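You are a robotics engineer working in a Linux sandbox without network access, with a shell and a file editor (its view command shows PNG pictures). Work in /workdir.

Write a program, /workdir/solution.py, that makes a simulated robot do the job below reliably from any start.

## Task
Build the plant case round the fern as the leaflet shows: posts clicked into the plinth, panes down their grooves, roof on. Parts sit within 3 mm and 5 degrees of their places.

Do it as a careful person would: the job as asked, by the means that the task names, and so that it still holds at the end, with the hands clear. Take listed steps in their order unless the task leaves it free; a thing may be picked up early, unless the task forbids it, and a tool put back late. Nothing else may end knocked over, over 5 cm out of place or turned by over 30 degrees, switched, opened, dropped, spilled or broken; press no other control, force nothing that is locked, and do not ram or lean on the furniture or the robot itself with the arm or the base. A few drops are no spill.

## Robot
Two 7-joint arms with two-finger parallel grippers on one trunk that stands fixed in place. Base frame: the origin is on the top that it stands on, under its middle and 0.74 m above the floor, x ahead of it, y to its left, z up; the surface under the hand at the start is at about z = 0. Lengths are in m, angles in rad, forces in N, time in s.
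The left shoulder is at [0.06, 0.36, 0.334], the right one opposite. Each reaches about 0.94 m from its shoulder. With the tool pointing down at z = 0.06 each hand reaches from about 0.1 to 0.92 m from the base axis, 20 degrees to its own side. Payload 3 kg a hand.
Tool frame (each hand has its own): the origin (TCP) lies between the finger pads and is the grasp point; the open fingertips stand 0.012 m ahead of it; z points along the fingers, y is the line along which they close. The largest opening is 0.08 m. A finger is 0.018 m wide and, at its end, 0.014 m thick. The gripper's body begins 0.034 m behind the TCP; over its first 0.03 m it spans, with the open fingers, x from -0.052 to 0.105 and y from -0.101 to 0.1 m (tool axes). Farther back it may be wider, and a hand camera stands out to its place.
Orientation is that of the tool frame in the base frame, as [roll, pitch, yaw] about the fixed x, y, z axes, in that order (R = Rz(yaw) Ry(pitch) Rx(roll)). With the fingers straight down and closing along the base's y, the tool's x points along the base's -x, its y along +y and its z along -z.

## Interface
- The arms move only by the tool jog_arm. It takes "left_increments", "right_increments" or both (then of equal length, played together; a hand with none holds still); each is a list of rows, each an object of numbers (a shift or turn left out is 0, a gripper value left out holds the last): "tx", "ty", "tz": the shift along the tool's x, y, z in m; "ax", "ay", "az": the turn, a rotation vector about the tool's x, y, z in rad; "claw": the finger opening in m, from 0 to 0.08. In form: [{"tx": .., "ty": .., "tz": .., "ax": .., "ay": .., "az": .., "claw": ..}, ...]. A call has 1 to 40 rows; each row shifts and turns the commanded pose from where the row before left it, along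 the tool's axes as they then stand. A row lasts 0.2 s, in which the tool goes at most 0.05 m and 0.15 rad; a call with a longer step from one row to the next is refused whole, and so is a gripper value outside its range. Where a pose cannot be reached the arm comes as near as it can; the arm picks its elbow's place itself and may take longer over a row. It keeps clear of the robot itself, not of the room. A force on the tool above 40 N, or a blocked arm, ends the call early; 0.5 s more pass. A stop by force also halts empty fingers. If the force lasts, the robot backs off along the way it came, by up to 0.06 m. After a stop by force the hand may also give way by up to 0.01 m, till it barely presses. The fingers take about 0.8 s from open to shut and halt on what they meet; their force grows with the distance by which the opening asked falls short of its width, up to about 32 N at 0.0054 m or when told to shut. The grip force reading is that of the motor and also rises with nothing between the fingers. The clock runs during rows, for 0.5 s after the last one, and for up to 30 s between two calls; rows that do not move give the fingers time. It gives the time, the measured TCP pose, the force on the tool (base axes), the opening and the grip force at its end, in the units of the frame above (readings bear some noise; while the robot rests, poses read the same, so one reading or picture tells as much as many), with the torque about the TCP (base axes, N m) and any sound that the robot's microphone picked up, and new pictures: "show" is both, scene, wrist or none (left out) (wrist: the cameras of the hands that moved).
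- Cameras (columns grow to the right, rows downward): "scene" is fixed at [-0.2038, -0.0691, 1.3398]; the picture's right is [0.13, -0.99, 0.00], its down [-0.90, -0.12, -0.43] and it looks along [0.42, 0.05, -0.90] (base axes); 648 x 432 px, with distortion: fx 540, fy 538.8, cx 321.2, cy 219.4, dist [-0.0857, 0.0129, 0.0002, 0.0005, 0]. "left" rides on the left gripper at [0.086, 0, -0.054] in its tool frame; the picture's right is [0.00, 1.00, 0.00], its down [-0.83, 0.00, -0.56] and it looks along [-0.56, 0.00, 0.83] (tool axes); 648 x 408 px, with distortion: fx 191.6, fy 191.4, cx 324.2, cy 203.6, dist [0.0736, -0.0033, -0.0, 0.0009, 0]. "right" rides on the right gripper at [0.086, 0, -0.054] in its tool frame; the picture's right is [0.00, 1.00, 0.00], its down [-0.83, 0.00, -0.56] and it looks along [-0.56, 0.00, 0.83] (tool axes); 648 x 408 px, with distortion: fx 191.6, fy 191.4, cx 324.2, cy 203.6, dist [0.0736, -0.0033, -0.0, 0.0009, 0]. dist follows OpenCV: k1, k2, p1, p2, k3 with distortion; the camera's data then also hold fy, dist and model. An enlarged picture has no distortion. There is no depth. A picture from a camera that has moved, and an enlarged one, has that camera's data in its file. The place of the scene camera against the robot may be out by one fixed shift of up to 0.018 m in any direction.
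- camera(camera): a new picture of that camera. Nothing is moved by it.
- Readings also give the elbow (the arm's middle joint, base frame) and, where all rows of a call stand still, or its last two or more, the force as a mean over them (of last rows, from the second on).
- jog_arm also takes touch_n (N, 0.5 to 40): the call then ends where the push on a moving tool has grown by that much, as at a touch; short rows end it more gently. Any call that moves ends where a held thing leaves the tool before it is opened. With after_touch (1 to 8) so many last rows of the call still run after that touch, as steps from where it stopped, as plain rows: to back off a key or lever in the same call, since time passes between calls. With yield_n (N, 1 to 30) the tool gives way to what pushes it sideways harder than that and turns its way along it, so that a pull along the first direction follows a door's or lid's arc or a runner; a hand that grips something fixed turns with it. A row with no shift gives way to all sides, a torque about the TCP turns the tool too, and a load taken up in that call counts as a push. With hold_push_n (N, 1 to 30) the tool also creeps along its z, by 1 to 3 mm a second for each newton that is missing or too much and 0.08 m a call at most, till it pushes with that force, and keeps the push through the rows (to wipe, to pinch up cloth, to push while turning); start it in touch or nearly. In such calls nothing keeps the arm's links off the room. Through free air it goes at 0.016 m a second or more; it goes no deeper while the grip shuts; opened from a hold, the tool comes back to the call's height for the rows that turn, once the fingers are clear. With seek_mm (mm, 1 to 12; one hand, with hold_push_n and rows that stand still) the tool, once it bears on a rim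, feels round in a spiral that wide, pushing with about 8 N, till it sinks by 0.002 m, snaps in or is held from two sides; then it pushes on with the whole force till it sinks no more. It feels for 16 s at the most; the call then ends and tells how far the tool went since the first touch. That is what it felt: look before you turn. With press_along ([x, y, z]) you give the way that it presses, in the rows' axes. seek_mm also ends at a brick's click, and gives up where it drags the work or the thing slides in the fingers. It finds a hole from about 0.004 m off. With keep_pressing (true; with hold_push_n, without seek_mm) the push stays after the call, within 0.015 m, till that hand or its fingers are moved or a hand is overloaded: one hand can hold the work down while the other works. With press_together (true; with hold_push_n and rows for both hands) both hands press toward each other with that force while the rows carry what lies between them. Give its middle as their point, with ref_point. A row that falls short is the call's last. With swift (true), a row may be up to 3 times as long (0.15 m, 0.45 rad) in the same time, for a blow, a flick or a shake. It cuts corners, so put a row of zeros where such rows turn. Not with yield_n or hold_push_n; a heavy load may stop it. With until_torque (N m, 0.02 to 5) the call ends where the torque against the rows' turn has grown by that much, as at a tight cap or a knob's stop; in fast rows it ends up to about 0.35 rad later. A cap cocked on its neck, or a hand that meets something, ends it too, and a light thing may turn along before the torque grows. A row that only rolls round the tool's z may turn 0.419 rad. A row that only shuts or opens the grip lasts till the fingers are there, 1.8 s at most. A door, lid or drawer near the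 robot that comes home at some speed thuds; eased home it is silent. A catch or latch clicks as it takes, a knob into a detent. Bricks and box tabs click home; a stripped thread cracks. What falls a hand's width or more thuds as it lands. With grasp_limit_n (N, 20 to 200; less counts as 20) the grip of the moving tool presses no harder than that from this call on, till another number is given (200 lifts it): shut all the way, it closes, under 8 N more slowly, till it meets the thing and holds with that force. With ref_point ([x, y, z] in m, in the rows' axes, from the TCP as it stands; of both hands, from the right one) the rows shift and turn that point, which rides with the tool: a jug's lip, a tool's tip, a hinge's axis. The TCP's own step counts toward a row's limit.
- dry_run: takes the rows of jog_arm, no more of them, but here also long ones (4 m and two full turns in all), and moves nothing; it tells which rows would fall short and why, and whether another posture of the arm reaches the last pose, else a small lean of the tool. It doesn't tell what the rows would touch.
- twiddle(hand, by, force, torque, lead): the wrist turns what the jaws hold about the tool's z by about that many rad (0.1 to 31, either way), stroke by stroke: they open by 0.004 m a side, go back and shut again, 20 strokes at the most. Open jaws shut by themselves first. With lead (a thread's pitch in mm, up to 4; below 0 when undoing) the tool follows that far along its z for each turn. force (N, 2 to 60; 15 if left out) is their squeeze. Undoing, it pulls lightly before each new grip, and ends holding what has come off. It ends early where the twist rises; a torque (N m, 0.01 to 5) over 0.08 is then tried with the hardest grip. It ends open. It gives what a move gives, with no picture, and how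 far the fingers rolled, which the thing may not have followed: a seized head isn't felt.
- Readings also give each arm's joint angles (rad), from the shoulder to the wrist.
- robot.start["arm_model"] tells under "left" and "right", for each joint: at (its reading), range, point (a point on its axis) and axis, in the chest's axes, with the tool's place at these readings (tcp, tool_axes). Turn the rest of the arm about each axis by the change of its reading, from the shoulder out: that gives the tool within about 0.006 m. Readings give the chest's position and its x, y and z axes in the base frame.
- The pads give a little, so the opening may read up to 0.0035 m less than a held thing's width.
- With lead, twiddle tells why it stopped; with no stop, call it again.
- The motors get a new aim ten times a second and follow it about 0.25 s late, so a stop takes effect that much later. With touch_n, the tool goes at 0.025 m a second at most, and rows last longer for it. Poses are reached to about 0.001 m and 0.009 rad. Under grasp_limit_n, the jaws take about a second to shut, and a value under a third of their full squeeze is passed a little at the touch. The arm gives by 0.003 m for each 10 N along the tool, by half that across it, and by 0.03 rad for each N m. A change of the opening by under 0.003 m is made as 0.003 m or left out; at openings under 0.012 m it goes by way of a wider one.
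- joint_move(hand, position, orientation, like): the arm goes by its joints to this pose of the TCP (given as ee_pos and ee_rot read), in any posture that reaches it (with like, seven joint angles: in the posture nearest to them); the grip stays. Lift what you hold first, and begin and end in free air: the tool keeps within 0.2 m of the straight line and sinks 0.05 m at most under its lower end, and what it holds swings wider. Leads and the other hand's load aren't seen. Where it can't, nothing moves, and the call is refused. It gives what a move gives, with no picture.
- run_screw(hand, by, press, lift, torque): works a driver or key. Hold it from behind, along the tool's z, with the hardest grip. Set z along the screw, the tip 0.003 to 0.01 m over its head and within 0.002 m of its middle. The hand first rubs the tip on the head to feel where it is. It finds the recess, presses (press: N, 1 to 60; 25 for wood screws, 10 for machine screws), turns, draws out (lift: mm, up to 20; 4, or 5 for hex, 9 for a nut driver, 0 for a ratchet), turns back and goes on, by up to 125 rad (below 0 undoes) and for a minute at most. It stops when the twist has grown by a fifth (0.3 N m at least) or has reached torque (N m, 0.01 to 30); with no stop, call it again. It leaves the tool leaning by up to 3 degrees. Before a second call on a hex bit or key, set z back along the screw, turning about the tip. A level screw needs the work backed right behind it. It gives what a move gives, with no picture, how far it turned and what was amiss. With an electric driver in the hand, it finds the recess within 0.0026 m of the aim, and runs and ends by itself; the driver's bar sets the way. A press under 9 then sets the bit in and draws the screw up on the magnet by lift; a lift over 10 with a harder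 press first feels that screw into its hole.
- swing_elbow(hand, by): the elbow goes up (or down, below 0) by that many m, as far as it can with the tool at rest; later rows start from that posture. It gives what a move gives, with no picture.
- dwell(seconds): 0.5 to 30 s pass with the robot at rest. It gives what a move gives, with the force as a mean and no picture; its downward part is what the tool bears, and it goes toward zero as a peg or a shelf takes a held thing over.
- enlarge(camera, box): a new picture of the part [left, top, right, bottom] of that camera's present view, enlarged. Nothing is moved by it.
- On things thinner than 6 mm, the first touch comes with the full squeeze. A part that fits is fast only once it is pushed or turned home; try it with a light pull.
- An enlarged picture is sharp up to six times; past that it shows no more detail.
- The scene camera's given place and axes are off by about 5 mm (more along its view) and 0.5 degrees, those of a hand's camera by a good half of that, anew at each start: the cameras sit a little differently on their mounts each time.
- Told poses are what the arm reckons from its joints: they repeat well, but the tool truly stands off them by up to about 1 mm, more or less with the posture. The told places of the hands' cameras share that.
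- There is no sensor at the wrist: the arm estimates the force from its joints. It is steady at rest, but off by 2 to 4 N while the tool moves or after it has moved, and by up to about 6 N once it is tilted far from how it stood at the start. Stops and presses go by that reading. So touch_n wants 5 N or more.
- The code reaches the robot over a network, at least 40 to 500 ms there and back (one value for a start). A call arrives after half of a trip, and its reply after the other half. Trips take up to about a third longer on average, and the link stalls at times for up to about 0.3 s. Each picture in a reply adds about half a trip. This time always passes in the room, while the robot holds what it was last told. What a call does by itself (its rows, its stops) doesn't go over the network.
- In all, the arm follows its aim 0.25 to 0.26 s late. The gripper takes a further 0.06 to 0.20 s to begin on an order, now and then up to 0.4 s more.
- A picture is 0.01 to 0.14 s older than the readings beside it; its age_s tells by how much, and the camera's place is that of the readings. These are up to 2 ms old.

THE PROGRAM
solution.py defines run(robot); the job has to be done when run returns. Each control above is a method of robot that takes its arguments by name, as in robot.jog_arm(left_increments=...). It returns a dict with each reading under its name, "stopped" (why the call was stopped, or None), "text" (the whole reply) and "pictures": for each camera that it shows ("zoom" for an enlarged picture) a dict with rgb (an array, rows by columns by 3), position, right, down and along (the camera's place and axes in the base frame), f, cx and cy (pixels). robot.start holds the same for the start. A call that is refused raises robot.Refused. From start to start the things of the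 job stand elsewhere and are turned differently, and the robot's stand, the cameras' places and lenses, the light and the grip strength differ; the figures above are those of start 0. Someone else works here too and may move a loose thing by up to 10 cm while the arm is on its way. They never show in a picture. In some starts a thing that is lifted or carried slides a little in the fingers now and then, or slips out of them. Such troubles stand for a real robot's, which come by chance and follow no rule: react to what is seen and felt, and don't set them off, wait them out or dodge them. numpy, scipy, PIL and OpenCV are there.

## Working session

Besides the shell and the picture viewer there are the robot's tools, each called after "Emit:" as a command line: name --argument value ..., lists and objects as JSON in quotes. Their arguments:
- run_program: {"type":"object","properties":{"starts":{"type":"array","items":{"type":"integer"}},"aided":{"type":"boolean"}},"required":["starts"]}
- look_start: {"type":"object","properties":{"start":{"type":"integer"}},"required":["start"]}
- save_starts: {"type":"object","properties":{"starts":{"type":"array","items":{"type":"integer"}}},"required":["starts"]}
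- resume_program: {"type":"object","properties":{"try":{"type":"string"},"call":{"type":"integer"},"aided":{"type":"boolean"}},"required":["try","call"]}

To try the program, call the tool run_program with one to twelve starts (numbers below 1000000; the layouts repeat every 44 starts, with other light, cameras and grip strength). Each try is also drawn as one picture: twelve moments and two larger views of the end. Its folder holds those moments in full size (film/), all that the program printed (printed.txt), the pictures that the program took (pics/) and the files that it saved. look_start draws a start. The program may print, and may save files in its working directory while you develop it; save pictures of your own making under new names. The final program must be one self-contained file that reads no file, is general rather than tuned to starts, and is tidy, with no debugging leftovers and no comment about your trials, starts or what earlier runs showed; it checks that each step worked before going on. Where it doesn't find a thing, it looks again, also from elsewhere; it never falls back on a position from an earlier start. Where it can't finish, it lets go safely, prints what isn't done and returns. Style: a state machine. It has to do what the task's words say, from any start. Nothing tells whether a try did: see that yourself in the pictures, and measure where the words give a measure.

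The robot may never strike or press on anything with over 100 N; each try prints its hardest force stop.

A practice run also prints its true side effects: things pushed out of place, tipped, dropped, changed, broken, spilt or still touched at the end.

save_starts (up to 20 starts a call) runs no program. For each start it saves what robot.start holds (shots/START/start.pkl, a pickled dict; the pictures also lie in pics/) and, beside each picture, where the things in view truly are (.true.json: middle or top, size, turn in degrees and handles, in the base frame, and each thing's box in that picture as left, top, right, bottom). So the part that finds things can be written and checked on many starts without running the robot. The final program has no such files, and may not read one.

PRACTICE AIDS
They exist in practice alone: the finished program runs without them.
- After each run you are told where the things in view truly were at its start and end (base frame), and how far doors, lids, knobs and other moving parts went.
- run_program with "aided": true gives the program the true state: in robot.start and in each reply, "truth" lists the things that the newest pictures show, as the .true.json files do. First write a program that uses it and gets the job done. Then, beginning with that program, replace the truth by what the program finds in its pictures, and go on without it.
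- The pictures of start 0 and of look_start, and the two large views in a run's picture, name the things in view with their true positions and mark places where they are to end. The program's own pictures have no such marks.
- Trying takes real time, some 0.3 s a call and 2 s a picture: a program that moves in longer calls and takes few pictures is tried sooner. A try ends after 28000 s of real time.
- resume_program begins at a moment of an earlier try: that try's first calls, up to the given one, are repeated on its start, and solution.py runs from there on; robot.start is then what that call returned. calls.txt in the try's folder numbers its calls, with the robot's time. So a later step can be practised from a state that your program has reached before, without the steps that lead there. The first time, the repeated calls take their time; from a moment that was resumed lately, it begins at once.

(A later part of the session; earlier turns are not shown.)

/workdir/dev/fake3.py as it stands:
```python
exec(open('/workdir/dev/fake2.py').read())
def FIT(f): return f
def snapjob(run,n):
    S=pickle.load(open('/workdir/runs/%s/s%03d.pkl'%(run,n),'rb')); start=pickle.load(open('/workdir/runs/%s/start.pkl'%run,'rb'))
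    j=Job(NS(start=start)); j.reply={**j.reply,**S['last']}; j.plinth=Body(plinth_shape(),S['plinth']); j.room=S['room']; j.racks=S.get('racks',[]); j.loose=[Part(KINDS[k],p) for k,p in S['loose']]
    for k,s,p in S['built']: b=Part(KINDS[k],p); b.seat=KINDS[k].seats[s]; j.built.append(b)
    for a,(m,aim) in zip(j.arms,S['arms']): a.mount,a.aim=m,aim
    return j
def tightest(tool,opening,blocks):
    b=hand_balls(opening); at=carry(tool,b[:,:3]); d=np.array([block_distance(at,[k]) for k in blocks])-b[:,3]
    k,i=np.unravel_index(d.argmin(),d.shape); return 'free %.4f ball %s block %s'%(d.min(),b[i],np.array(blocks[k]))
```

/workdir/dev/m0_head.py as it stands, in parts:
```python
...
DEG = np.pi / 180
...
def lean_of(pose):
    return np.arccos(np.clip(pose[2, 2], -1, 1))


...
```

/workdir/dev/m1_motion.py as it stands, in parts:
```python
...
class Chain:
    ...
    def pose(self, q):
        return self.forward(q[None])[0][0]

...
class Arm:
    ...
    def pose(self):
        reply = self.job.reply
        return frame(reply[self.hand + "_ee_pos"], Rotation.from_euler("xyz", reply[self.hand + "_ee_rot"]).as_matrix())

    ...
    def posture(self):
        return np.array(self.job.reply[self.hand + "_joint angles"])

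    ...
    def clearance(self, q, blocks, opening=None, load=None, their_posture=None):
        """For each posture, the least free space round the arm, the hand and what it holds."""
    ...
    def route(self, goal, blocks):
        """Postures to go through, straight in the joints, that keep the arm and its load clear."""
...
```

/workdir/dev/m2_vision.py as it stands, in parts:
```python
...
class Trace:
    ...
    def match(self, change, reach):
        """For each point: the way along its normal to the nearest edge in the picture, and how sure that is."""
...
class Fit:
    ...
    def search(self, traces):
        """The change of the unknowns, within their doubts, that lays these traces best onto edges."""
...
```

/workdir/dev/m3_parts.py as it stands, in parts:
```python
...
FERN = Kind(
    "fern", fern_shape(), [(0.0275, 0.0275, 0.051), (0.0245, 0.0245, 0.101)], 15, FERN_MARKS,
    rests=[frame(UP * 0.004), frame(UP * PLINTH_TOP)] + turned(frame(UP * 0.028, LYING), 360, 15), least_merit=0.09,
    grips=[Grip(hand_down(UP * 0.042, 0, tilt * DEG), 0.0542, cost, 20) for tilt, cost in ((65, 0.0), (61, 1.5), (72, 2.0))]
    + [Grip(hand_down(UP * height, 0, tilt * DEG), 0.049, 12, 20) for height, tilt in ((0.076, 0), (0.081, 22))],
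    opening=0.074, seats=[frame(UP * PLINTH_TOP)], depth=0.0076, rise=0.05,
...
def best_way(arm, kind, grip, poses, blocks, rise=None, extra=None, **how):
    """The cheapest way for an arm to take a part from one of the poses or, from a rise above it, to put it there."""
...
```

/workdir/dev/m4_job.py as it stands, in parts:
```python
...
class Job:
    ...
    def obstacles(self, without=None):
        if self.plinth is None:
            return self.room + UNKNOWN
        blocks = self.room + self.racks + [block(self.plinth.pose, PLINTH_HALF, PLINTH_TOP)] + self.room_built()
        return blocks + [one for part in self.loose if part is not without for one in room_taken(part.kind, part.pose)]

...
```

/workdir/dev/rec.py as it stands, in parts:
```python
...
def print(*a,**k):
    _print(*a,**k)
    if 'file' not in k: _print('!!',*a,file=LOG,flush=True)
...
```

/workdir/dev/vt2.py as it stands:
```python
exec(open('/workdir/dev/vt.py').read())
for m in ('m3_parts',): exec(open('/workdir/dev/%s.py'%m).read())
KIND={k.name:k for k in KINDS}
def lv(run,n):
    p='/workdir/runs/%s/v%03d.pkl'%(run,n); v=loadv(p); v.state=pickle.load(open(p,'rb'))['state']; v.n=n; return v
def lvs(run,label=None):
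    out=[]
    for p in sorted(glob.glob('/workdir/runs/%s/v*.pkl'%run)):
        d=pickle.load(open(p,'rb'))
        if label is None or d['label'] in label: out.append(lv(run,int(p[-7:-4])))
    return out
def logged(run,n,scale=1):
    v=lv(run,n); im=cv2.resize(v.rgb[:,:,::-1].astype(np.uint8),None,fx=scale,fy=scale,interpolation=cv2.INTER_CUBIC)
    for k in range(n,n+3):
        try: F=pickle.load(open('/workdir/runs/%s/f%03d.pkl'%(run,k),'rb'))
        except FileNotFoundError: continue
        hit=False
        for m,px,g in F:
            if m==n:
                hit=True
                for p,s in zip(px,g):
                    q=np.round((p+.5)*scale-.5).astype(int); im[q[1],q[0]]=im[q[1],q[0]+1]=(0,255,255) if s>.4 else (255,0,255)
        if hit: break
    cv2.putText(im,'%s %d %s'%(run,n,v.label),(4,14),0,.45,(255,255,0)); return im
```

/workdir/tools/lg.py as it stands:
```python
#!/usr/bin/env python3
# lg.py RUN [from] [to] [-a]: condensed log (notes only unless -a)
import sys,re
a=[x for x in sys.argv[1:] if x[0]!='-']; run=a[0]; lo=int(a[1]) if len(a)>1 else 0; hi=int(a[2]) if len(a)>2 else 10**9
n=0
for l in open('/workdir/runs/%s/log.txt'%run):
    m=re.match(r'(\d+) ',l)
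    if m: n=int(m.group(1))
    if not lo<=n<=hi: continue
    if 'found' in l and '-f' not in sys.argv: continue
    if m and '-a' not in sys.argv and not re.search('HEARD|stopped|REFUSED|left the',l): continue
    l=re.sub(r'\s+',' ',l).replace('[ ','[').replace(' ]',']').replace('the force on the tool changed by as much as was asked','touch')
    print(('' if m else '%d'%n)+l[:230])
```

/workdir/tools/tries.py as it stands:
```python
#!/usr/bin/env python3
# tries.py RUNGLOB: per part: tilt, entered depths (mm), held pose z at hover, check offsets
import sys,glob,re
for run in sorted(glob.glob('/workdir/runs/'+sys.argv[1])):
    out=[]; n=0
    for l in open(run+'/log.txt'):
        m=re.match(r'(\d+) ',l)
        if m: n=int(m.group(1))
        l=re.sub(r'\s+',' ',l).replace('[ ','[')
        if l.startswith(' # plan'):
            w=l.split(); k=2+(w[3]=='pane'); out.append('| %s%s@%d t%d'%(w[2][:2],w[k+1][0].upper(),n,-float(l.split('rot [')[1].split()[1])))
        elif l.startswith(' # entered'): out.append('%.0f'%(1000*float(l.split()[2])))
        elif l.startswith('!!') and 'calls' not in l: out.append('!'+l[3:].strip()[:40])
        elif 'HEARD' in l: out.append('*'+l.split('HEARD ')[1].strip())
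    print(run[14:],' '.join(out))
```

```bash
cd /workdir
python3 - <<'E'
import re,glob,numpy as np
R={}
for run in sorted(glob.glob('/workdir/runs/024*')):
    n=0
    L=open(run+'/log.txt').read().split('\n')
    for i,l in enumerate(L):
        m=re.match(r'(\d+) (\w+)',l)
        if m: n=int(m.group(1)); lab=m.group(2)
        m=re.search(r'# (both|check) <case .*? sup ([\d.]+)/(\d+)> <(.*?) (held|\[).*sup ([\d.]+)',l)
        if m:
            e=re.search(r'mine-true \[(.*?)\]',L[i+1]); e=np.abs(np.array(e.group(1).split(),float))[:2].max() if e and 'plinth' in L[i+1] else -1
            R.setdefault((m.group(4),lab),[]).append((float(m.group(2)),int(m.group(3)),e,run[-2:],n,float(m.group(6))))
for k,v in sorted(R.items()):
    v.sort(); print(k,len(v),'med %.2f'%v[len(v)//2][0],' '.join('%.2f/%d e%.0f %s@%d;'%x[:5] for x in v[:4]),'| part min',sorted(x[5] for x in v)[:3])
E
python3 tools/lg.py 024_start2 405 440 | grep -v "found\|truth [ch]\|truth pot\|truth long" | cut -c1-200 | head
```

```text
('fern', 'carry_over') 11 med 0.47 0.44/7 e0 t2@41; 0.45/3 e1 20@44; 0.45/6 e1 43@56; 0.46/4 e0 t0@44; | part min [0.0, 0.07, 0.18]
('fern', 'check') 11 med 0.59 0.49/39 e0 43@67; 0.54/35 e2 t1@82; 0.57/38 e1 t0@55; 0.59/46 e1 t7@72; | part min [0.64, 0.66, 0.67]
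('fern', 'line_up') 13 med 0.58 0.46/12 e0 43@58; 0.48/10 e1 t0@46; 0.53/11 e1 20@46; 0.53/24 e0 t4@44; | part min [0.0, 0.1, 0.11]
('long pane', 'carry_over') 16 med 0.42 0.32/47 e2 t4@261; 0.37/46 e2 20@175; 0.38/46 e1 t1@217; 0.39/50 e1 t6@189; | part min [0.4, 0.44, 0.49]
('long pane', 'check') 16 med 0.58 0.52/170 e2 t4@274; 0.53/167 e1 43@229; 0.53/170 e1 20@225; 0.53/171 e2 43@200; | part min [0.44, 0.45, 0.47]
('long pane', 'line_up') 27 med 0.54 0.49/105 e2 t4@265; 0.49/116 e0 t4@213; 0.50/106 e1 43@187; 0.51/106 e1 t1@221; | part min [0.47, 0.47, 0.47]
('post', 'carry_over') 34 med 0.54 0.35/12 e1 t1@92; 0.36/11 e1 20@62; 0.39/16 e1 t3@65; 0.41/20 e0 20@92; | part min [0.42, 0.44, 0.44]
('post', 'check') 32 med 0.58 0.42/25 e0 20@82; 0.43/26 e1 t1@121; 0.45/73 e1 t4@105; 0.46/103 e1 t4@158; | part min [0.48, 0.49, 0.51]
('post', 'line_up') 66 med 0.49 0.17/25 e3 t0@90; 0.25/27 e2 t7@100; 0.42/39 e1 t2@122; 0.43/39 e1 t2@195; | part min [0.37, 0.38, 0.38]
('roof', 'carry_over') 9 med 0.36 0.29/18 e0 t3@289; 0.31/19 e0 t3@301; 0.35/17 e1 43@316; 0.36/18 e1 20@298; | part min [0.56, 0.57, 0.61]
('roof', 'check') 8 med 0.44 0.34/31 e0 t3@309; 0.38/32 e1 43@327; 0.39/32 e1 20@310; 0.40/31 e2 t6@351; | part min [0.59, 0.59, 0.6]
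('roof', 'line_up') 8 med 0.50 0.44/37 e1 20@301; 0.46/34 e2 43@318; 0.47/36 e1 t3@303; 0.50/35 e1 t1@340; | part min [0.55, 0.6, 0.61]
('short pane', 'carry_over') 17 med 0.43 0.29/53 e0 t2@423; 0.32/53 e0 t2@436; 0.36/46 e0 43@286; 0.38/48 e0 43@245; | part min [0.44, 0.48, 0.48]
('short pane', 'check') 16 med 0.50 0.39/142 e0 t2@456; 0.46/143 e1 20@286; 0.46/155 e1 t2@411; 0.47/140 e0 43@303; | part min [0.4, 0.44, 0.45]
('short pane', 'line_up') 29 med 0.53 0.41/106 e0 t2@440; 0.41/107 e0 t2@444; 0.47/110 e1 t2@398; 0.49/107 e0 43@290; | part min [0.41, 0.48, 0.51]
405 # in mouth <short pane held [0.1 0.6 107.1] rot [-179.72 -0.01 179.04] sup 0.57/29> 
405 truth short pane [0.489, -0.143, 0.213] yaw -97.0 tilt 0 mine-true [-0.2 -0.9 1.1] yaw -96.4 tilt 0.3 
407 lower jog left t 606.0 [0.4879, -0.1437, 0.1301] [-3.14, 0.0, 1.445] F [-1.9, 0.1, -1.0] o 0.0041 {'touch_n': 7, 'e': '-0.4 -0.6 4.9'} stopped in row 5 (left hand): touch 
407 # lowered 0.0002 
411 # check <case [408.8 -134.9 1.1] rot [0.11 0.1 173.55] sup 0.46/155> <short pane [488.6 -143.7 23.9] rot [0.3 -0.09 -96.85] sup 0.40/31> [-0.1 0.4 0.7] rot [0.2 0.02 -0.4] 
411 truth slate plinth [0.409, -0.134, 0.015] yaw 173.0 tilt 0 mine-true [-0.3 -0.8 1.1] yaw 173.5 tilt 0.1 
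411 truth short pane [0.488, -0.143, 0.088] yaw -97.0 tilt 0 mine-true [0.3 -0.6 1.4] yaw -96.9 tilt 0.3 
411 # plan short pane left 1.6272 [0. 0. 107.] rot [180. 0. 180.] 
417 # sight <short pane [379.8 -375.5 9.8] rot [1.56 -0.29 -89.87] sup 0.54/0> 
417 truth short pane [0.379, -0.375, 0.075] yaw -90.0 tilt 1 mine-true [-1. -0.1 0.3] yaw -89.9 tilt 1.6 
```

```bash
cd /workdir && grep -h "# sight" runs/024*/log.txt | sed -e 's/.*<\([a-z ]*\) \[.*sup \([0-9.]*\).*/\2 \1/' | sort -n | head -12 | tr '\n' ';'; echo; python3 tools/lg.py 024_start24 31 56 -a | grep -v "found\|truth\|survey" | cut -c1-170; cat > /tmp/t1.py <<'E'
exec(open('/workdir/dev/fake3.py').read())
j=snapjob('024_start24',55)
p=[p for p in j.loose if p.kind is FERN][0]
print(p.pose[:3,3],[a.posture for a in j.arms])
for g in FERN.grips:
  for a in j.arms:
    w=best_way(a,FERN,g.pose,[p.pose],j.obstacles(p),tries=32)
    if np.isfinite(w.cost):
        t=time.time()
        try: r=len(a.route(w.posture,j.obstacles()))
        except Trouble: r=None
        print(a.hand,g.pose[:3,3],round(180-lean_of(g.pose)/DEG),'cost %.1f'%w.cost,w.posture,a.chain.pose(w.posture)[:3,3],a.clearance(w.posture[None],j.obstacles()),r,'%.1fs'%(time.time()-t))
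E
python3 /tmp/t1.py
```

```text
0.04 fern;0.51 fern;0.52 fern;0.53 post;0.53 post;0.54 long pane;0.54 short pane;0.55 fern;0.55 post;0.55 short pane;0.55 short pane;0.56 fern;
31 # calibrated left <case [367.7 -38.5 0.] rot [-0.06 -0.02 94.06] sup 0.61/119> [-0.9 -2.2 -1.2] rot [-0.09 -0.12 -0.05] 
31 # plan fern right 4.0165 [0. 0. 42.] rot [180. -65. 180.] 
32 approach jog right t 79.9 [0.3923, -0.3594, 0.792] [3.14, 0.642, -3.141] F [0.5, 0.0, 2.8] o 0.0741 {'e': '-0.3 0.5 -0.6'} 
33 approach joi left t 82.6 [0.5418, 0.1181, 0.4903] [-2.855, 0.147, -2.705] F [-0.2, 0.8, -0.8] o 0.08 {'e': '0.3 -0.8 -0.3'} 
34 approach joi left t 84.7 [0.3921, 0.3595, 0.7928] [3.138, 0.644, 3.138] F [0.3, 1.3, -1.6] o 0.08 {'e': '-0.2 -0.5 0.2'} 
35 approach joi right t 86.1 [0.5022, -0.2131, 0.4917] [3.07, 0.054, -2.993] F [1.5, -0.5, 1.6] o 0.0741 {'e': '0.1 -0.0 -0.2'} 
36 approach joi right t 87.4 [0.3774, -0.1287, 0.2076] [3.028, -0.536, -2.88] F [1.0, 0.0, -0.9] o 0.0741 {'e': '0.2 -0.3 -0.3'} 
37 approach joi right t 88.9 [0.1197, -0.1587, 0.0713] [3.136, -1.126, -2.876] F [0.7, 0.9, -1.5] o 0.0741 {'e': '-0.3 -0.1 0.1'} 
38 sight enlarge {'camera': 'right', 'box': [182, 106, 458, 280]} 
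38 # sight <fern [65.8 -185.2 3.3] rot [0.22 -0.92 15.] sup 0.04/0> 
38!! sight: the fern is not where it was seen 
39 recover jog right t 90.0 [0.1199, -0.1587, 0.0713] [3.135, -1.124, -2.876] F [0.9, 0.8, -1.4] o 0.0741 {'e': '-0.1 -0.1 0.1'} 
40 recover jog right t 93.4 [0.1192, -0.1594, 0.3401] [3.136, -1.12, -2.878] F [-0.8, -0.1, -2.2] o 0.0741 {'e': '-0.8 -0.8 0.2'} 
55 # case <case [367. -38.9 -0.1] rot [0.02 -0.01 93.96] sup 0.32/51> 0.7645 
55 # case <case [366.9 -39. -0.] rot [0.01 -0.01 93.97] sup 0.32/51> 0.7719 
55 # plan fern right 9.8414 [0. 0. 42.] rot [180. -65. 180.] 
56 approach jog right t 129.2 [0.3478, -0.057, 0.3362] [3.141, -0.262, -3.14] F [1.4, -0.7, 1.4] o 0.0741 {'e': '0.1 -0.0 -0.0'} 
56!! approach: the right arm has no free way 
[ 0.014 -0.137  0.029] [array([ 0.003, -0.7  , -0.002,  1.7  , -0.002,  1.501,  0.003]), array([ 0.316, -0.302,  0.391,  2.328,  0.283,  1.312,  0.574])]
right [0.    0.    0.042] 61 cost 8.8 [ 0.047 -0.427  2.593  2.705  2.641 -0.508 -0.884] [-0.015 -0.167  0.098] [0.008] None 4.3s
```

```bash
cd /workdir && cat dev/t_surv3.py; cat dev/t_surv.py | head -30; /usr/bin/time -v python3 dev/t_surv3.py 024_start24:1 2>&1 | grep -E "Maximum res|Elapsed|^[^\s]" | cut -c1-200 | head -20
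```

```text
exec(open('/workdir/dev/t_surv.py').read())
from types import SimpleNamespace as NS
exec(open('/workdir/dev/m4_job.py').read())
OUT=[]
def TRACE(*a): OUT.append(a)
def FIT(f): return f
def seat_of(kind,seat): return min(kind.seats,key=lambda s:np.abs(s-seat).sum())
for arg in sys.argv[1:]:
  if arg[0]=='-': continue
  run,_,only=arg.partition(':')
  for gi,g in enumerate(surveys(run)):
    if only and str(gi) not in only: continue
    th=things(g); S=Survey(g); t=time.time(); st=g[0].state; OUT.clear()
    j=Job.__new__(Job); j.plinth=None; j.built=[]; j.loose=[]
    j.find_room(S) if len(g)==6 else setattr(j,'room',leaflet_blocks(.49,0,.3))
    if gi and st['plinth'] is not None:
        j.plinth=Body(plinth_shape(),st['plinth'])
        for n,s in st['built']: p=Part(KIND[n],s); p.seat=seat_of(KIND[n],s); j.built.append(p)
    nb=len(j.built); j.find_case(S); tp=th['slate plinth'][0]
    print(run,gi,'built',nb,'case',['%.2f/%.2f d%.0f'%(a[2],a[1].support,1000*np.linalg.norm(a[1].pose[:2,3]-tp['centre'][:2])) for a in OUT],'fern %.2f'%S.score(FERN.marks,j.plinth.pose@FERN.seats[0]),end=' '); OUT.clear()
    if len(g)<6: print(); continue
    j.find_parts(S)
    print('missing',[k.name for k in KINDS for _ in range(len(j.open_seats(k))-sum(p.kind is k for p in j.loose))],'%.0fs'%(time.time()-t))
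    for a in OUT:
        p=a[2]; l=label(p,th); ok=p in j.loose
        if ok!=l.startswith('TRUE') or p.lies or '-v' in sys.argv or a[1]*p.support<p.kind.least_merit*1.3 and ok or not ok and a[1]*p.support>p.kind.least_merit*.8: print('    ',p.kind.name,'lies' if p.lies else '','%.2f/%.2f'%(a[1],p.support),l,'ACCEPTED' if ok else 'rejected',p.middle)
    sys.stdout.flush()
exec(open('/workdir/dev/vt2.py').read())
NM={'potted button fern':FERN,'corner post':POST,'hipped roof':ROOF,'long pane':LONG_PANE,'short pane':SHORT_PANE}
def surveys(run):
    """groups of survey views with final mounts"""
    ps=sorted(glob.glob('/workdir/runs/%s/v*.pkl'%run)); ds=[pickle.load(open(p,'rb')) for p in ps]
    mounts={}
    for d in ds:
        if 'mount' in d: mounts[d['hand']]=d['mount']
    groups=[]; last=-99
    for p,d in zip(ps,ds):
        n=int(p[-7:-4])
        if d['label']=='survey' and d['pic'].get('dist') is not None and np.any(d['pic']['dist']):
            if n-last>8 or len(groups[-1])>=6: groups.append([])
            v=loadv(p); v.state=d.get('state'); v.n=n; v.arm.mount=mounts.get(v.hand,MOUNTS.get((run,v.hand),np.eye(4))); groups[-1].append(v); last=n
    return groups
def label(part,th):
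    c=carry(part.pose,[0,0,part.kind.size[2]/2]); best=None
    for n,k in NM.items():
        for t in th.get(n,[]):
            d=np.linalg.norm(t['centre']-c)
            if k is part.kind and d<0.012: return 'TRUE d%.0f'%(d*1000)
            if d<0.08 and (best is None or d<best[0]): best=(d,n)
    return 'false'+(' near %s %.0f'%(best[1],best[0]*1000) if best else '')
bash: line 333: /usr/bin/time: No such file or directory
```

```bash
cd /workdir && wc -l dev/m*.py dev/rec.py && cat build.sh && cat dev/m0_head.py && cat dev/m1_motion.py
```

```text
   83 dev/m0_head.py
  341 dev/m1_motion.py
  365 dev/m2_vision.py
  139 dev/m2b_find.py
  209 dev/m3_parts.py
  544 dev/m4_job.py
   78 dev/rec.py
 1759 total
#!/bin/bash
# build.sh dev [RUN CALL] -> solution.py with recorder (resuming from a snapshot) ; build.sh final -> tidy
cd /workdir
if [ "$1" = final ]; then
  cat dev/m0_head.py dev/m1_motion.py dev/m2_vision.py dev/m2b_find.py dev/m3_parts.py dev/m4_job.py | python3 tools/strip.py > solution.py
else
  cat dev/m0_head.py dev/m1_motion.py dev/m2_vision.py dev/m2b_find.py dev/m3_parts.py dev/m4_job.py dev/rec.py > solution.py
  [ -n "$2" ] && echo "RESUME=('$2',$3)" >> solution.py
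fi
python3 -m py_compile solution.py && wc -l solution.py
"""Builds the plant case round the fern: fern, four posts, long panes, short panes, roof."""
from contextlib import suppress
from dataclasses import dataclass
from functools import lru_cache
from itertools import product

import cv2
import numpy as np
from scipy.sparse.csgraph import dijkstra
from scipy.spatial.transform import Rotation

UP = np.array([0.0, 0.0, 1.0])
EX, EY, EZ = np.eye(3)
DEG = np.pi / 180


class Trouble(Exception):
    """A step did not work; the state machine looks again and tries anew."""


# ---------------------------------------------------------------- frames

def turn(vector):
    return Rotation.from_rotvec(vector).as_matrix()


def turn_of(matrix):
    return Rotation.from_matrix(matrix).as_rotvec()


def frame(position=(0, 0, 0), rotation=np.eye(3)):
    out = np.eye(4)
    out[:3, :3], out[:3, 3] = rotation, position
    return out


def upright(position, yaw=0.0):
    return frame(position, turn(UP * yaw))


def shifted(pose, by):
    return frame(pose[:3, 3] + by, pose[:3, :3])


def carry(pose, points):
    return np.asarray(points) @ pose[:3, :3].T + pose[:3, 3]


def inverse(pose):
    return frame(-pose[:3, :3].T @ pose[:3, 3], pose[:3, :3].T)


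def between(a, b, share):
    spin = turn_of(b[:3, :3] @ a[:3, :3].T)
    return frame(a[:3, 3] + share * (b[:3, 3] - a[:3, 3]), turn(spin * share) @ a[:3, :3])


def gap(a, b):
    """Distance and angle between two poses."""
    return np.linalg.norm(a[:3, 3] - b[:3, 3]), np.linalg.norm(turn_of(a[:3, :3] @ b[:3, :3].T))


def yaw_of(pose):
    return np.arctan2(pose[1, 0], pose[0, 0])


def lean_of(pose):
    return np.arccos(np.clip(pose[2, 2], -1, 1))


def unit(vector):
    return vector / np.linalg.norm(vector, axis=-1, keepdims=True)


def wrap(angle, period=2 * np.pi):
    return (angle + period / 2) % period - period / 2


def hand_down(position, yaw=0.0, tilt=0.0):
    """Fingers down, closing along y turned by yaw; a tilt lifts the camera's side."""
    return frame(position, turn(UP * yaw) @ np.diag([-1.0, 1.0, -1.0]) @ turn(EY * tilt))


# ---------------------------------------------------------------- kinematics and planning

SIDE_LIMIT = 0.62       # the arms keep within this of the middle, on either side
FRONT_LIMIT = 0.68
JOINT_MARGIN = np.array([0.06, 0.06, 0.06, 0.03, 0.06, 0.06, 0.06])
HOME = np.array([0.0, -0.5, 0.0, 2.3, 0.0, 1.3, 0.0])
PARKED = np.array([0.0, -0.7, 0.0, 1.7, 0.0, 1.5, 0.0])
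NO_LOAD = np.zeros((0, 4))
BOARD = 0.009


def block(pose, half, top, bottom=0.0, radius=0.0):
    """An upright obstacle: a rectangle, rounded by a radius, between two heights."""
    return [pose[0, 3], pose[1, 3], yaw_of(pose), half[0], half[1], radius, bottom, top]


CAMERA_MAST = [block(frame(), (0.09, 0.035), 0.13, radius=0.02), block(frame([-0.06, 0, 0]), (0.04, 0.015), 0.4, radius=0.02),
               block(frame([-0.13, 0, 0]), (0.06, 0.015), 1.0, radius=0.02), block(frame(), (0.2, 0.15), 1.4, 1.0)]


def block_distance(points, blocks):
    """Distance of points (..., 3) from the nearest of the blocks."""
    x, y, yaw, half_x, half_y, radius, bottom, top = np.array(blocks).T
    dx, dy, z = points[..., :1] - x, points[..., 1:2] - y, points[..., 2:]
    along = np.abs(dx * np.cos(yaw) + dy * np.sin(yaw)) - half_x
    across = np.abs(dy * np.cos(yaw) - dx * np.sin(yaw)) - half_y
    side = np.hypot(np.maximum(along, 0), np.maximum(across, 0)) - radius
    height = np.maximum(z - top, bottom - z)
    inside = np.minimum(np.maximum(side + np.minimum(np.maximum(along, across), 0), height), 0)
    return (np.hypot(np.maximum(side, 0), np.maximum(height, 0)) + inside).min(-1)


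def hand_balls(opening):
    """Balls (x, y, z, radius) in the tool frame that cover the gripper; the first four are the fingers."""
    balls = [(0, side * (opening / 2 + out), z, radius) for out, z, radius in ((0.006, 0.003, 0.01), (0.015, -0.02, 0.014))
             for side in (-1, 1)]
    balls += [(0, y, z, 0.025) for y in np.linspace(-0.08, 0.08, 7) for z in (-0.056, -0.09, -0.125)]
    balls += [(x, y, -0.042, 0.009) for x in (-0.012, 0.012) for y in np.linspace(-0.094, 0.094, 11)]
    balls += [(0.086, 0, -0.06, 0.022), (0.05, 0, -0.08, 0.014), (-0.037, 0, -0.072, 0.025), (0, 0, -0.145, 0.048)]
    return np.array(balls)


HAND_OUTLINE = np.array([(0, -0.08, -0.09, 0.065), (0, 0, -0.09, 0.065), (0, 0.08, -0.09, 0.065), (0.086, 0, -0.06, 0.062)])


class Chain:
    """Kinematics of one arm, for many postures at once."""

    def __init__(self, start, hand):
        model = start["arm_model"][hand]
        chest = frame(start["chest position"], np.array(start["chest axes"]).T)
        self.zero = np.array(model["at"])
        self.low, self.high = np.array(model["range"]).T + [JOINT_MARGIN, -JOINT_MARGIN]
        self.points = carry(chest, model["point"])
        self.axes = unit(np.array(model["axis"]) @ chest[:3, :3].T)
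        self.tool = frame(carry(chest, model["tcp"]), turn(turn_of(chest[:3, :3] @ np.array(model["tool_axes"]).T)))
        self.skew = np.array([np.cross(np.eye(3), axis) for axis in self.axes])
        shoulder, _, upper, elbow, wrist, _, flange = self.points
        forearm = self.axes[4] * np.sign(self.axes[4] @ (wrist - elbow))
        balls = [(2, shoulder + share * (upper - shoulder), 0.065) for share in (0.55, 0.8)]
        balls += [(2, elbow + side * 0.05 * self.axes[3], 0.07) for side in (-1, 1)]
        balls += [(4, wrist - back * forearm, 0.065) for back in (0.36, 0.28, 0.2)]
        balls += [(4, wrist - back * forearm + side * 0.06 * self.axes[5], 0.055)
                  for back in (0.12, 0.0) for side in (-1, 1)]
        balls += [(5, wrist, 0.06), (5, flange, 0.06), (5, flange - 0.035 * self.tool[:3, 2], 0.05)]
        self.ball_link, self.ball_at, self.ball_radius = (np.array(column) for column in zip(*balls))
        self.column = block(frame(shoulder), (0, 0), shoulder[2] + 0.07, radius=0.101)

    def links(self, q):
        """How each link is turned and shifted against the model's own posture."""
        rot, shift = np.eye(3)[None], np.zeros((1, 3))
        rots, shifts = [], []
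        for k, skew in enumerate(self.skew):
            angle = (q[:, k] - self.zero[k])[:, None, None]
            joint = np.eye(3) + np.sin(angle) * skew + (1 - np.cos(angle)) * (skew @ skew)
            shift = shift + (rot @ (self.points[k] - joint @ self.points[k])[..., None])[..., 0]
            rot = rot @ joint
            rots.append(rot)
            shifts.append(shift)
        return np.stack(rots, 1), np.stack(shifts, 1)

    def forward(self, q):
        """Tool poses and Jacobians."""
        rots, shifts = self.links(q)
        poses = np.tile(np.eye(4), (len(q), 1, 1))
        poses[:, :3, :3] = rots[:, 6] @ self.tool[:3, :3]
        poses[:, :3, 3] = rots[:, 6] @ self.tool[:3, 3] + shifts[:, 6]
        axes = (rots @ self.axes[..., None])[..., 0]
        levers = poses[:, None, :3, 3] - (rots @ self.points[..., None])[..., 0] - shifts
        return poses, np.concatenate([np.cross(axes, levers), axes], 2).transpose(0, 2, 1)

    def pose(self, q):
        return self.forward(q[None])[0][0]

    def solve(self, q, goals, rounds, bounded=True):
        """Least joint motion from q to the goals: the postures, and which of them got there."""
        q = q.copy()
        for _ in range(rounds + 1):
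            poses, jacobian = self.forward(q)
            error = np.hstack([goals[..., :3, 3] - poses[:, :3, 3],
                               turn_of(goals[..., :3, :3] @ poses[:, :3, :3].transpose(0, 2, 1))])
            step = self.least_step(jacobian, error)
            if bounded:
                free = ~(((q <= self.low) & (step < 0)) | ((q >= self.high) & (step > 0)))
                step = self.least_step(jacobian * free[:, None], error)
            q += step / np.maximum(1, np.abs(step).max(1, keepdims=True) / 0.5)
            if bounded:
                q = np.clip(q, self.low, self.high)
        return q, np.linalg.norm(error, axis=1) < 1e-3

    @staticmethod
    def least_step(jacobian, error):
        transposed = jacobian.transpose(0, 2, 1)
        return (transposed @ np.linalg.solve(jacobian @ transposed + 1e-4 * np.eye(6), error[..., None]))[..., 0]

    def balls(self, q, on_tool):
        """Middles (postures, balls, 3) and radii of the arm's balls, then of those on the tool."""
        link = np.r_[self.ball_link, np.full(len(on_tool), 6)]
        at = np.vstack([self.ball_at, carry(self.tool, on_tool[:, :3])])
        rots, shifts = self.links(q)
        return (rots[:, link] @ at[..., None])[..., 0] + shifts[:, link], np.r_[self.ball_radius, on_tool[:, 3]]

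    def slack(self, q):
        return np.minimum(q - self.low, self.high - q)


class Arm:
    """One arm: its readings, its planned ways through the room, and its grip."""

    def __init__(self, job, hand):
        self.job, self.hand = job, hand
        self.chain = Chain(job.reply, hand)
        self.aim = self.pose            # the commanded pose
        self.mount = np.eye(4)          # how the camera truly sits, against its told place
        self.load = NO_LOAD
        self.random = np.random.default_rng(0)

    @property
    def pose(self):
        reply = self.job.reply
        return frame(reply[self.hand + "_ee_pos"], Rotation.from_euler("xyz", reply[self.hand + "_ee_rot"]).as_matrix())

    @property
    def posture(self):
        return np.array(self.job.reply[self.hand + "_joint angles"])

    @property
    def opening(self):
        return self.job.reply[self.hand + "_opening"]

    def clearance(self, q, blocks, opening=None, load=None, their_posture=None):
        """For each posture, the least free space round the arm, the hand and what it holds."""
        other, links = self.job.other(self), len(self.chain.ball_link)
        tool = np.vstack([hand_balls(self.opening if opening is None else opening), self.load if load is None else load])
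        at, radius = self.chain.balls(q, tool)
        floor = np.full(len(radius), BOARD)
        floor[links:links + 4] = -0.003
        free = np.minimum(block_distance(at, blocks + CAMERA_MAST + [other.chain.column]), at[..., 2] - floor)
        free = np.minimum(free, np.minimum(SIDE_LIMIT + self.outward(at[..., 1]), FRONT_LIMIT - at[..., 0]))
        free[:, 7:] = np.minimum(free[:, 7:], block_distance(at[:, 7:], [self.chain.column]))
        free -= radius
        free[:, :links] -= 0.01
        their_posture = other.posture if their_posture is None else their_posture
        their_at, their_radius = other.chain.balls(their_posture[None], np.vstack([HAND_OUTLINE, other.load[::7]]))
        coarse = np.r_[np.arange(links), links + np.array([0, 5, 14, 23, 47]), len(radius) - 1]
        apart = np.linalg.norm(at[:, coarse, None] - their_at, axis=-1) - radius[coarse, None] - their_radius
        folded = np.linalg.norm(at[:, coarse[11:], None] - at[:, None, :2], axis=-1) - radius[coarse[11:], None] - radius[:2]
        return np.minimum(free.min(1), np.minimum(apart.min((1, 2)) - 0.03, folded.min((1, 2))))

    def room_along(self, poses, blocks, load=None):
        """The least free space round the arm while the tool moves straight through these poses."""
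        postures = [self.posture]
        for a, b in zip([self.pose] + poses, poses):
            for share in (0.25, 0.5, 0.75, 1.0):
                q, good = self.chain.solve(postures[-1][None], between(a, b, share)[None], 5, bounded=False)
                if not good[0] or self.chain.slack(q).min() < -0.025:
                    return -1.0
                postures.append(q[0])
        return self.clearance(np.array(postures[1:]), blocks, load=load).min()

    @staticmethod
    def outward(y):
        """The wall stands on the right; the left has a little more room."""
        return np.minimum(y, 0.1 - y)

    def postures(self, ways, blocks, opening=None, load=None, near=None, tries=24):
        """For each way (tool poses joined by straight moves): the cost and the best posture at its last pose."""
        count = len(ways)
        seeds = HOME + self.random.normal(size=(count, tries, 7)) * [0.6, 0.4, 0.8, 0.3, 1.0, 0.4, 1.5]
        near = self.posture if near is None else near
        seeds[:, 0] = near
        owner = np.repeat(np.arange(count), tries)
        q, good = self.chain.solve(np.clip(seeds.reshape(-1, 7), self.chain.low, self.chain.high),
                                   np.array([way[0] for way in ways])[owner], 30)
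        q, owner = q[good], owner[good]
        strain, free = np.zeros(len(q)), np.ones(len(q))
        stages = [(0, 0.0)] + [(leg, share) for leg in range(1, len(ways[0])) for share in (0.25, 0.5, 0.75, 1.0)]
        for leg, share in stages:
            if not len(q):
                break
            if leg:
                goals = np.array([between(way[leg - 1], way[leg], share) for way in ways])
                q, good = self.chain.solve(q, goals[owner], 3, bounded=False)
                free[~good] = -1
            slack = self.chain.slack(q)
            strain = np.maximum(strain, (np.maximum(0, 1 - slack / [0.4, 0.3, 0.4, 0.15, 0.4, 0.3, 0.4]) ** 2).sum(1))
            free = np.minimum(free, self.clearance(q, blocks, opening, load, PARKED))
            keep = (free > 0.002) & (slack.min(1) > -0.005)
            q, owner, strain, free = q[keep], owner[keep], strain[keep], free[keep]
        cost = (1.5 * strain + 3 * np.maximum(0, 1 - free / 0.025) ** 2 + 0.15 * np.linalg.norm(q - near, axis=1)
                + 0.3 * np.linalg.norm((q - HOME)[:, [0, 2, 4]], axis=1))
        costs, best = np.full(count, np.inf), np.zeros((count, 7))
        for k in np.argsort(-cost):
            costs[owner[k]], best[owner[k]] = cost[k], q[k]
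        return costs, best

    def choose(self, ways, blocks, extra=0.0, **how):
        """The cheapest of the ways: its index and the posture at its last pose."""
        for tries in (24, 96):
            costs, best = self.postures(ways, blocks, tries=tries, **how)
            k = int(np.argmin(costs + extra))
            if np.isfinite(costs[k]):
                return k, best[k]
        raise Trouble("the %s arm has no free posture for this" % self.hand)

    def vias(self, ends, count, blocks):
        """Free postures to go by: some above either end, the others round the line between them."""
        near = np.repeat(ends, count // 6, 0)
        raised = self.chain.forward(near)[0]
        raised[:, :3, 3] += self.random.uniform((-0.03, -0.03, 0.02), (0.03, 0.03, 0.25), (len(near), 3))
        spread = self.random.uniform(0.1, 0.7, (count, 1))
        vias = ends[0] + self.random.uniform(0.1, 0.9, (count, 1)) * (ends[1] - ends[0])
        vias += (self.random.normal(size=vias.shape) + [0, -0.7, 0, -0.7, 0, 0.3, 0]) * spread
        vias = np.clip(np.vstack([self.chain.solve(near, raised, 8)[0], vias]), self.chain.low, self.chain.high)
        return vias[self.clearance(vias, blocks) > 0.015]

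    def route(self, goal, blocks):
        """Postures to go through, straight in the joints, that keep the arm and its load clear."""
        nodes = np.array([self.posture, goal])
        for count in (0, 90, 360):
            nodes = np.vstack([nodes, self.vias(nodes[:2], count, blocks)]) if count else nodes
            needs = np.minimum(self.clearance(nodes, blocks) - 0.003, 0.02)

            @lru_cache(None)
            def free(a, b):
                share = np.linspace(0, 1, int(np.abs(nodes[b] - nodes[a]).max() / 0.04) + 6)
                need = np.minimum(0.02, np.minimum(needs[a] + 0.1 * share, needs[b] + 0.1 * (1 - share)))
                return all((self.clearance(nodes[a] + share[some, None] * (nodes[b] - nodes[a]), blocks) > need[some]).all()
                           for some in (slice(2, None, 5), slice(None)))

            lengths = np.linalg.norm(nodes[:, None] - nodes, axis=2) + 0.3
            for _ in range(1 + 3 * count):
                onward, path = dijkstra(lengths, indices=1, return_predecessors=True)[1], [0]
                while path[-1] != 1:
                    path.append(onward[path[-1]])
                blocked = [leg for leg in zip(path, path[1:]) if not free(*leg)]
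                if not blocked:
                    return nodes[path[1:]]
                for a, b in blocked:
                    lengths[a, b] = lengths[b, a] = 1e3
        raise Trouble("the %s arm has no free way" % self.hand)

    def travel(self, goal, blocks):
        """Goes to a posture along a checked route, in pieces in which the tool keeps near a straight line."""
        for end in self.route(goal, blocks):
            start = self.posture
            pieces = 1
            while not self.nearly_straight(start, end, pieces):
                pieces += 1
            for k in range(1, pieces + 1):
                self.swing(start + (end - start) * k / pieces)

    def swing(self, q):
        """One joint move. A refused one is made in halves, and a short one in rows."""
        start, pose = self.posture, self.chain.pose(q)
        try:
            stopped = self.job.call("joint_move", hand=self.hand, position=pose[:3, 3].tolist(), like=q.tolist(),
                                    orientation=Rotation.from_matrix(pose[:3, :3]).as_euler("xyz").tolist())["stopped"]
            self.aim = pose
        except self.job.robot.Refused:
            if np.abs(q - start).max() < 0.35:
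                stopped = not self.move(pose)
            else:
                self.swing((start + q) / 2)
                if np.abs(q - self.posture).max() < 0.9 * np.abs(q - start).max():
                    return self.swing(q)
                stopped = True
        if stopped or gap(self.pose, pose)[0] > 0.01:
            self.aim = self.pose
            raise Trouble("the %s arm was stopped on its way" % self.hand)

    def nearly_straight(self, start, end, pieces):
        share = np.linspace(0, 1, 2 * pieces + 1)[:, None]
        path = self.chain.forward(start + share * (end - start))[0][:, :3, 3]
        bulge = path[1::2] - (path[:-1:2] + path[2::2]) / 2
        return np.linalg.norm(bulge, axis=1).max() < 0.12 and bulge[:, 2].min() > -0.03

    def jog(self, rows, **how):
        return self.job.call("jog_arm", **{self.hand + "_increments": rows}, **how)

    def move(self, goal, step=0.03, **how):
        """Moves the tool straight to a pose; tells whether it got there."""
        start = self.aim
        distance, angle = gap(start, goal)
        count = int(min(40, max(1, np.ceil(distance / step), np.ceil(angle / 0.12))))
        rows = []
        for k in range(count):
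            change = inverse(between(start, goal, k / count)) @ between(start, goal, (k + 1) / count)
            values = np.r_[change[:3, 3], turn_of(change[:3, :3])].round(6)
            rows.append(dict(zip(("tx", "ty", "tz", "ax", "ay", "az"), values.tolist())))
        self.aim = goal
        stopped = self.jog(rows, **how)["stopped"]
        if stopped:
            line = goal[:3, 3] - start[:3, 3]
            self.aim = between(start, goal, (self.pose - start)[:3, 3] @ line / max(line @ line, 1e-8))
        distance, angle = gap(self.pose, self.aim)
        if distance > 0.006 or angle > 0.05:
            self.aim = self.pose
            return False
        return not stopped

    def lift(self, height, step=0.02, **how):
        return self.move(shifted(self.aim, UP * height), step, **how)

    def steer(self, held, target):
        """Brings a pose that rides with the tool to a target. The joints stick, so tiny turns are left out."""
        spin = target[:3, :3] @ (self.pose @ held)[:3, :3].T
        if np.linalg.norm(turn_of(spin)) > 0.007:
            self.move(frame(target[:3, 3], spin @ (self.aim @ held)[:3, :3]) @ inverse(held), 0.02, touch_n=12)
        self.move(frame(target[:3, 3] - self.pose[:3, :3] @ held[:3, 3], self.aim[:3, :3]), 0.02, touch_n=12)

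    def settle(self, held, target):
        """The arm stands a little off its aim: shifts the aim till the readings show the pose over the target."""
        for _ in range(3):
            miss = (target - self.pose @ held)[:3, 3] * [1, 1, 0]
            if np.linalg.norm(miss) > 0.0003:
                self.move(shifted(self.aim, np.clip(miss, -0.002, 0.002)))

    def grip(self, opening, squeeze=200):
        self.jog([{"claw": float(opening)}], grasp_limit_n=squeeze)
        return self.opening
```

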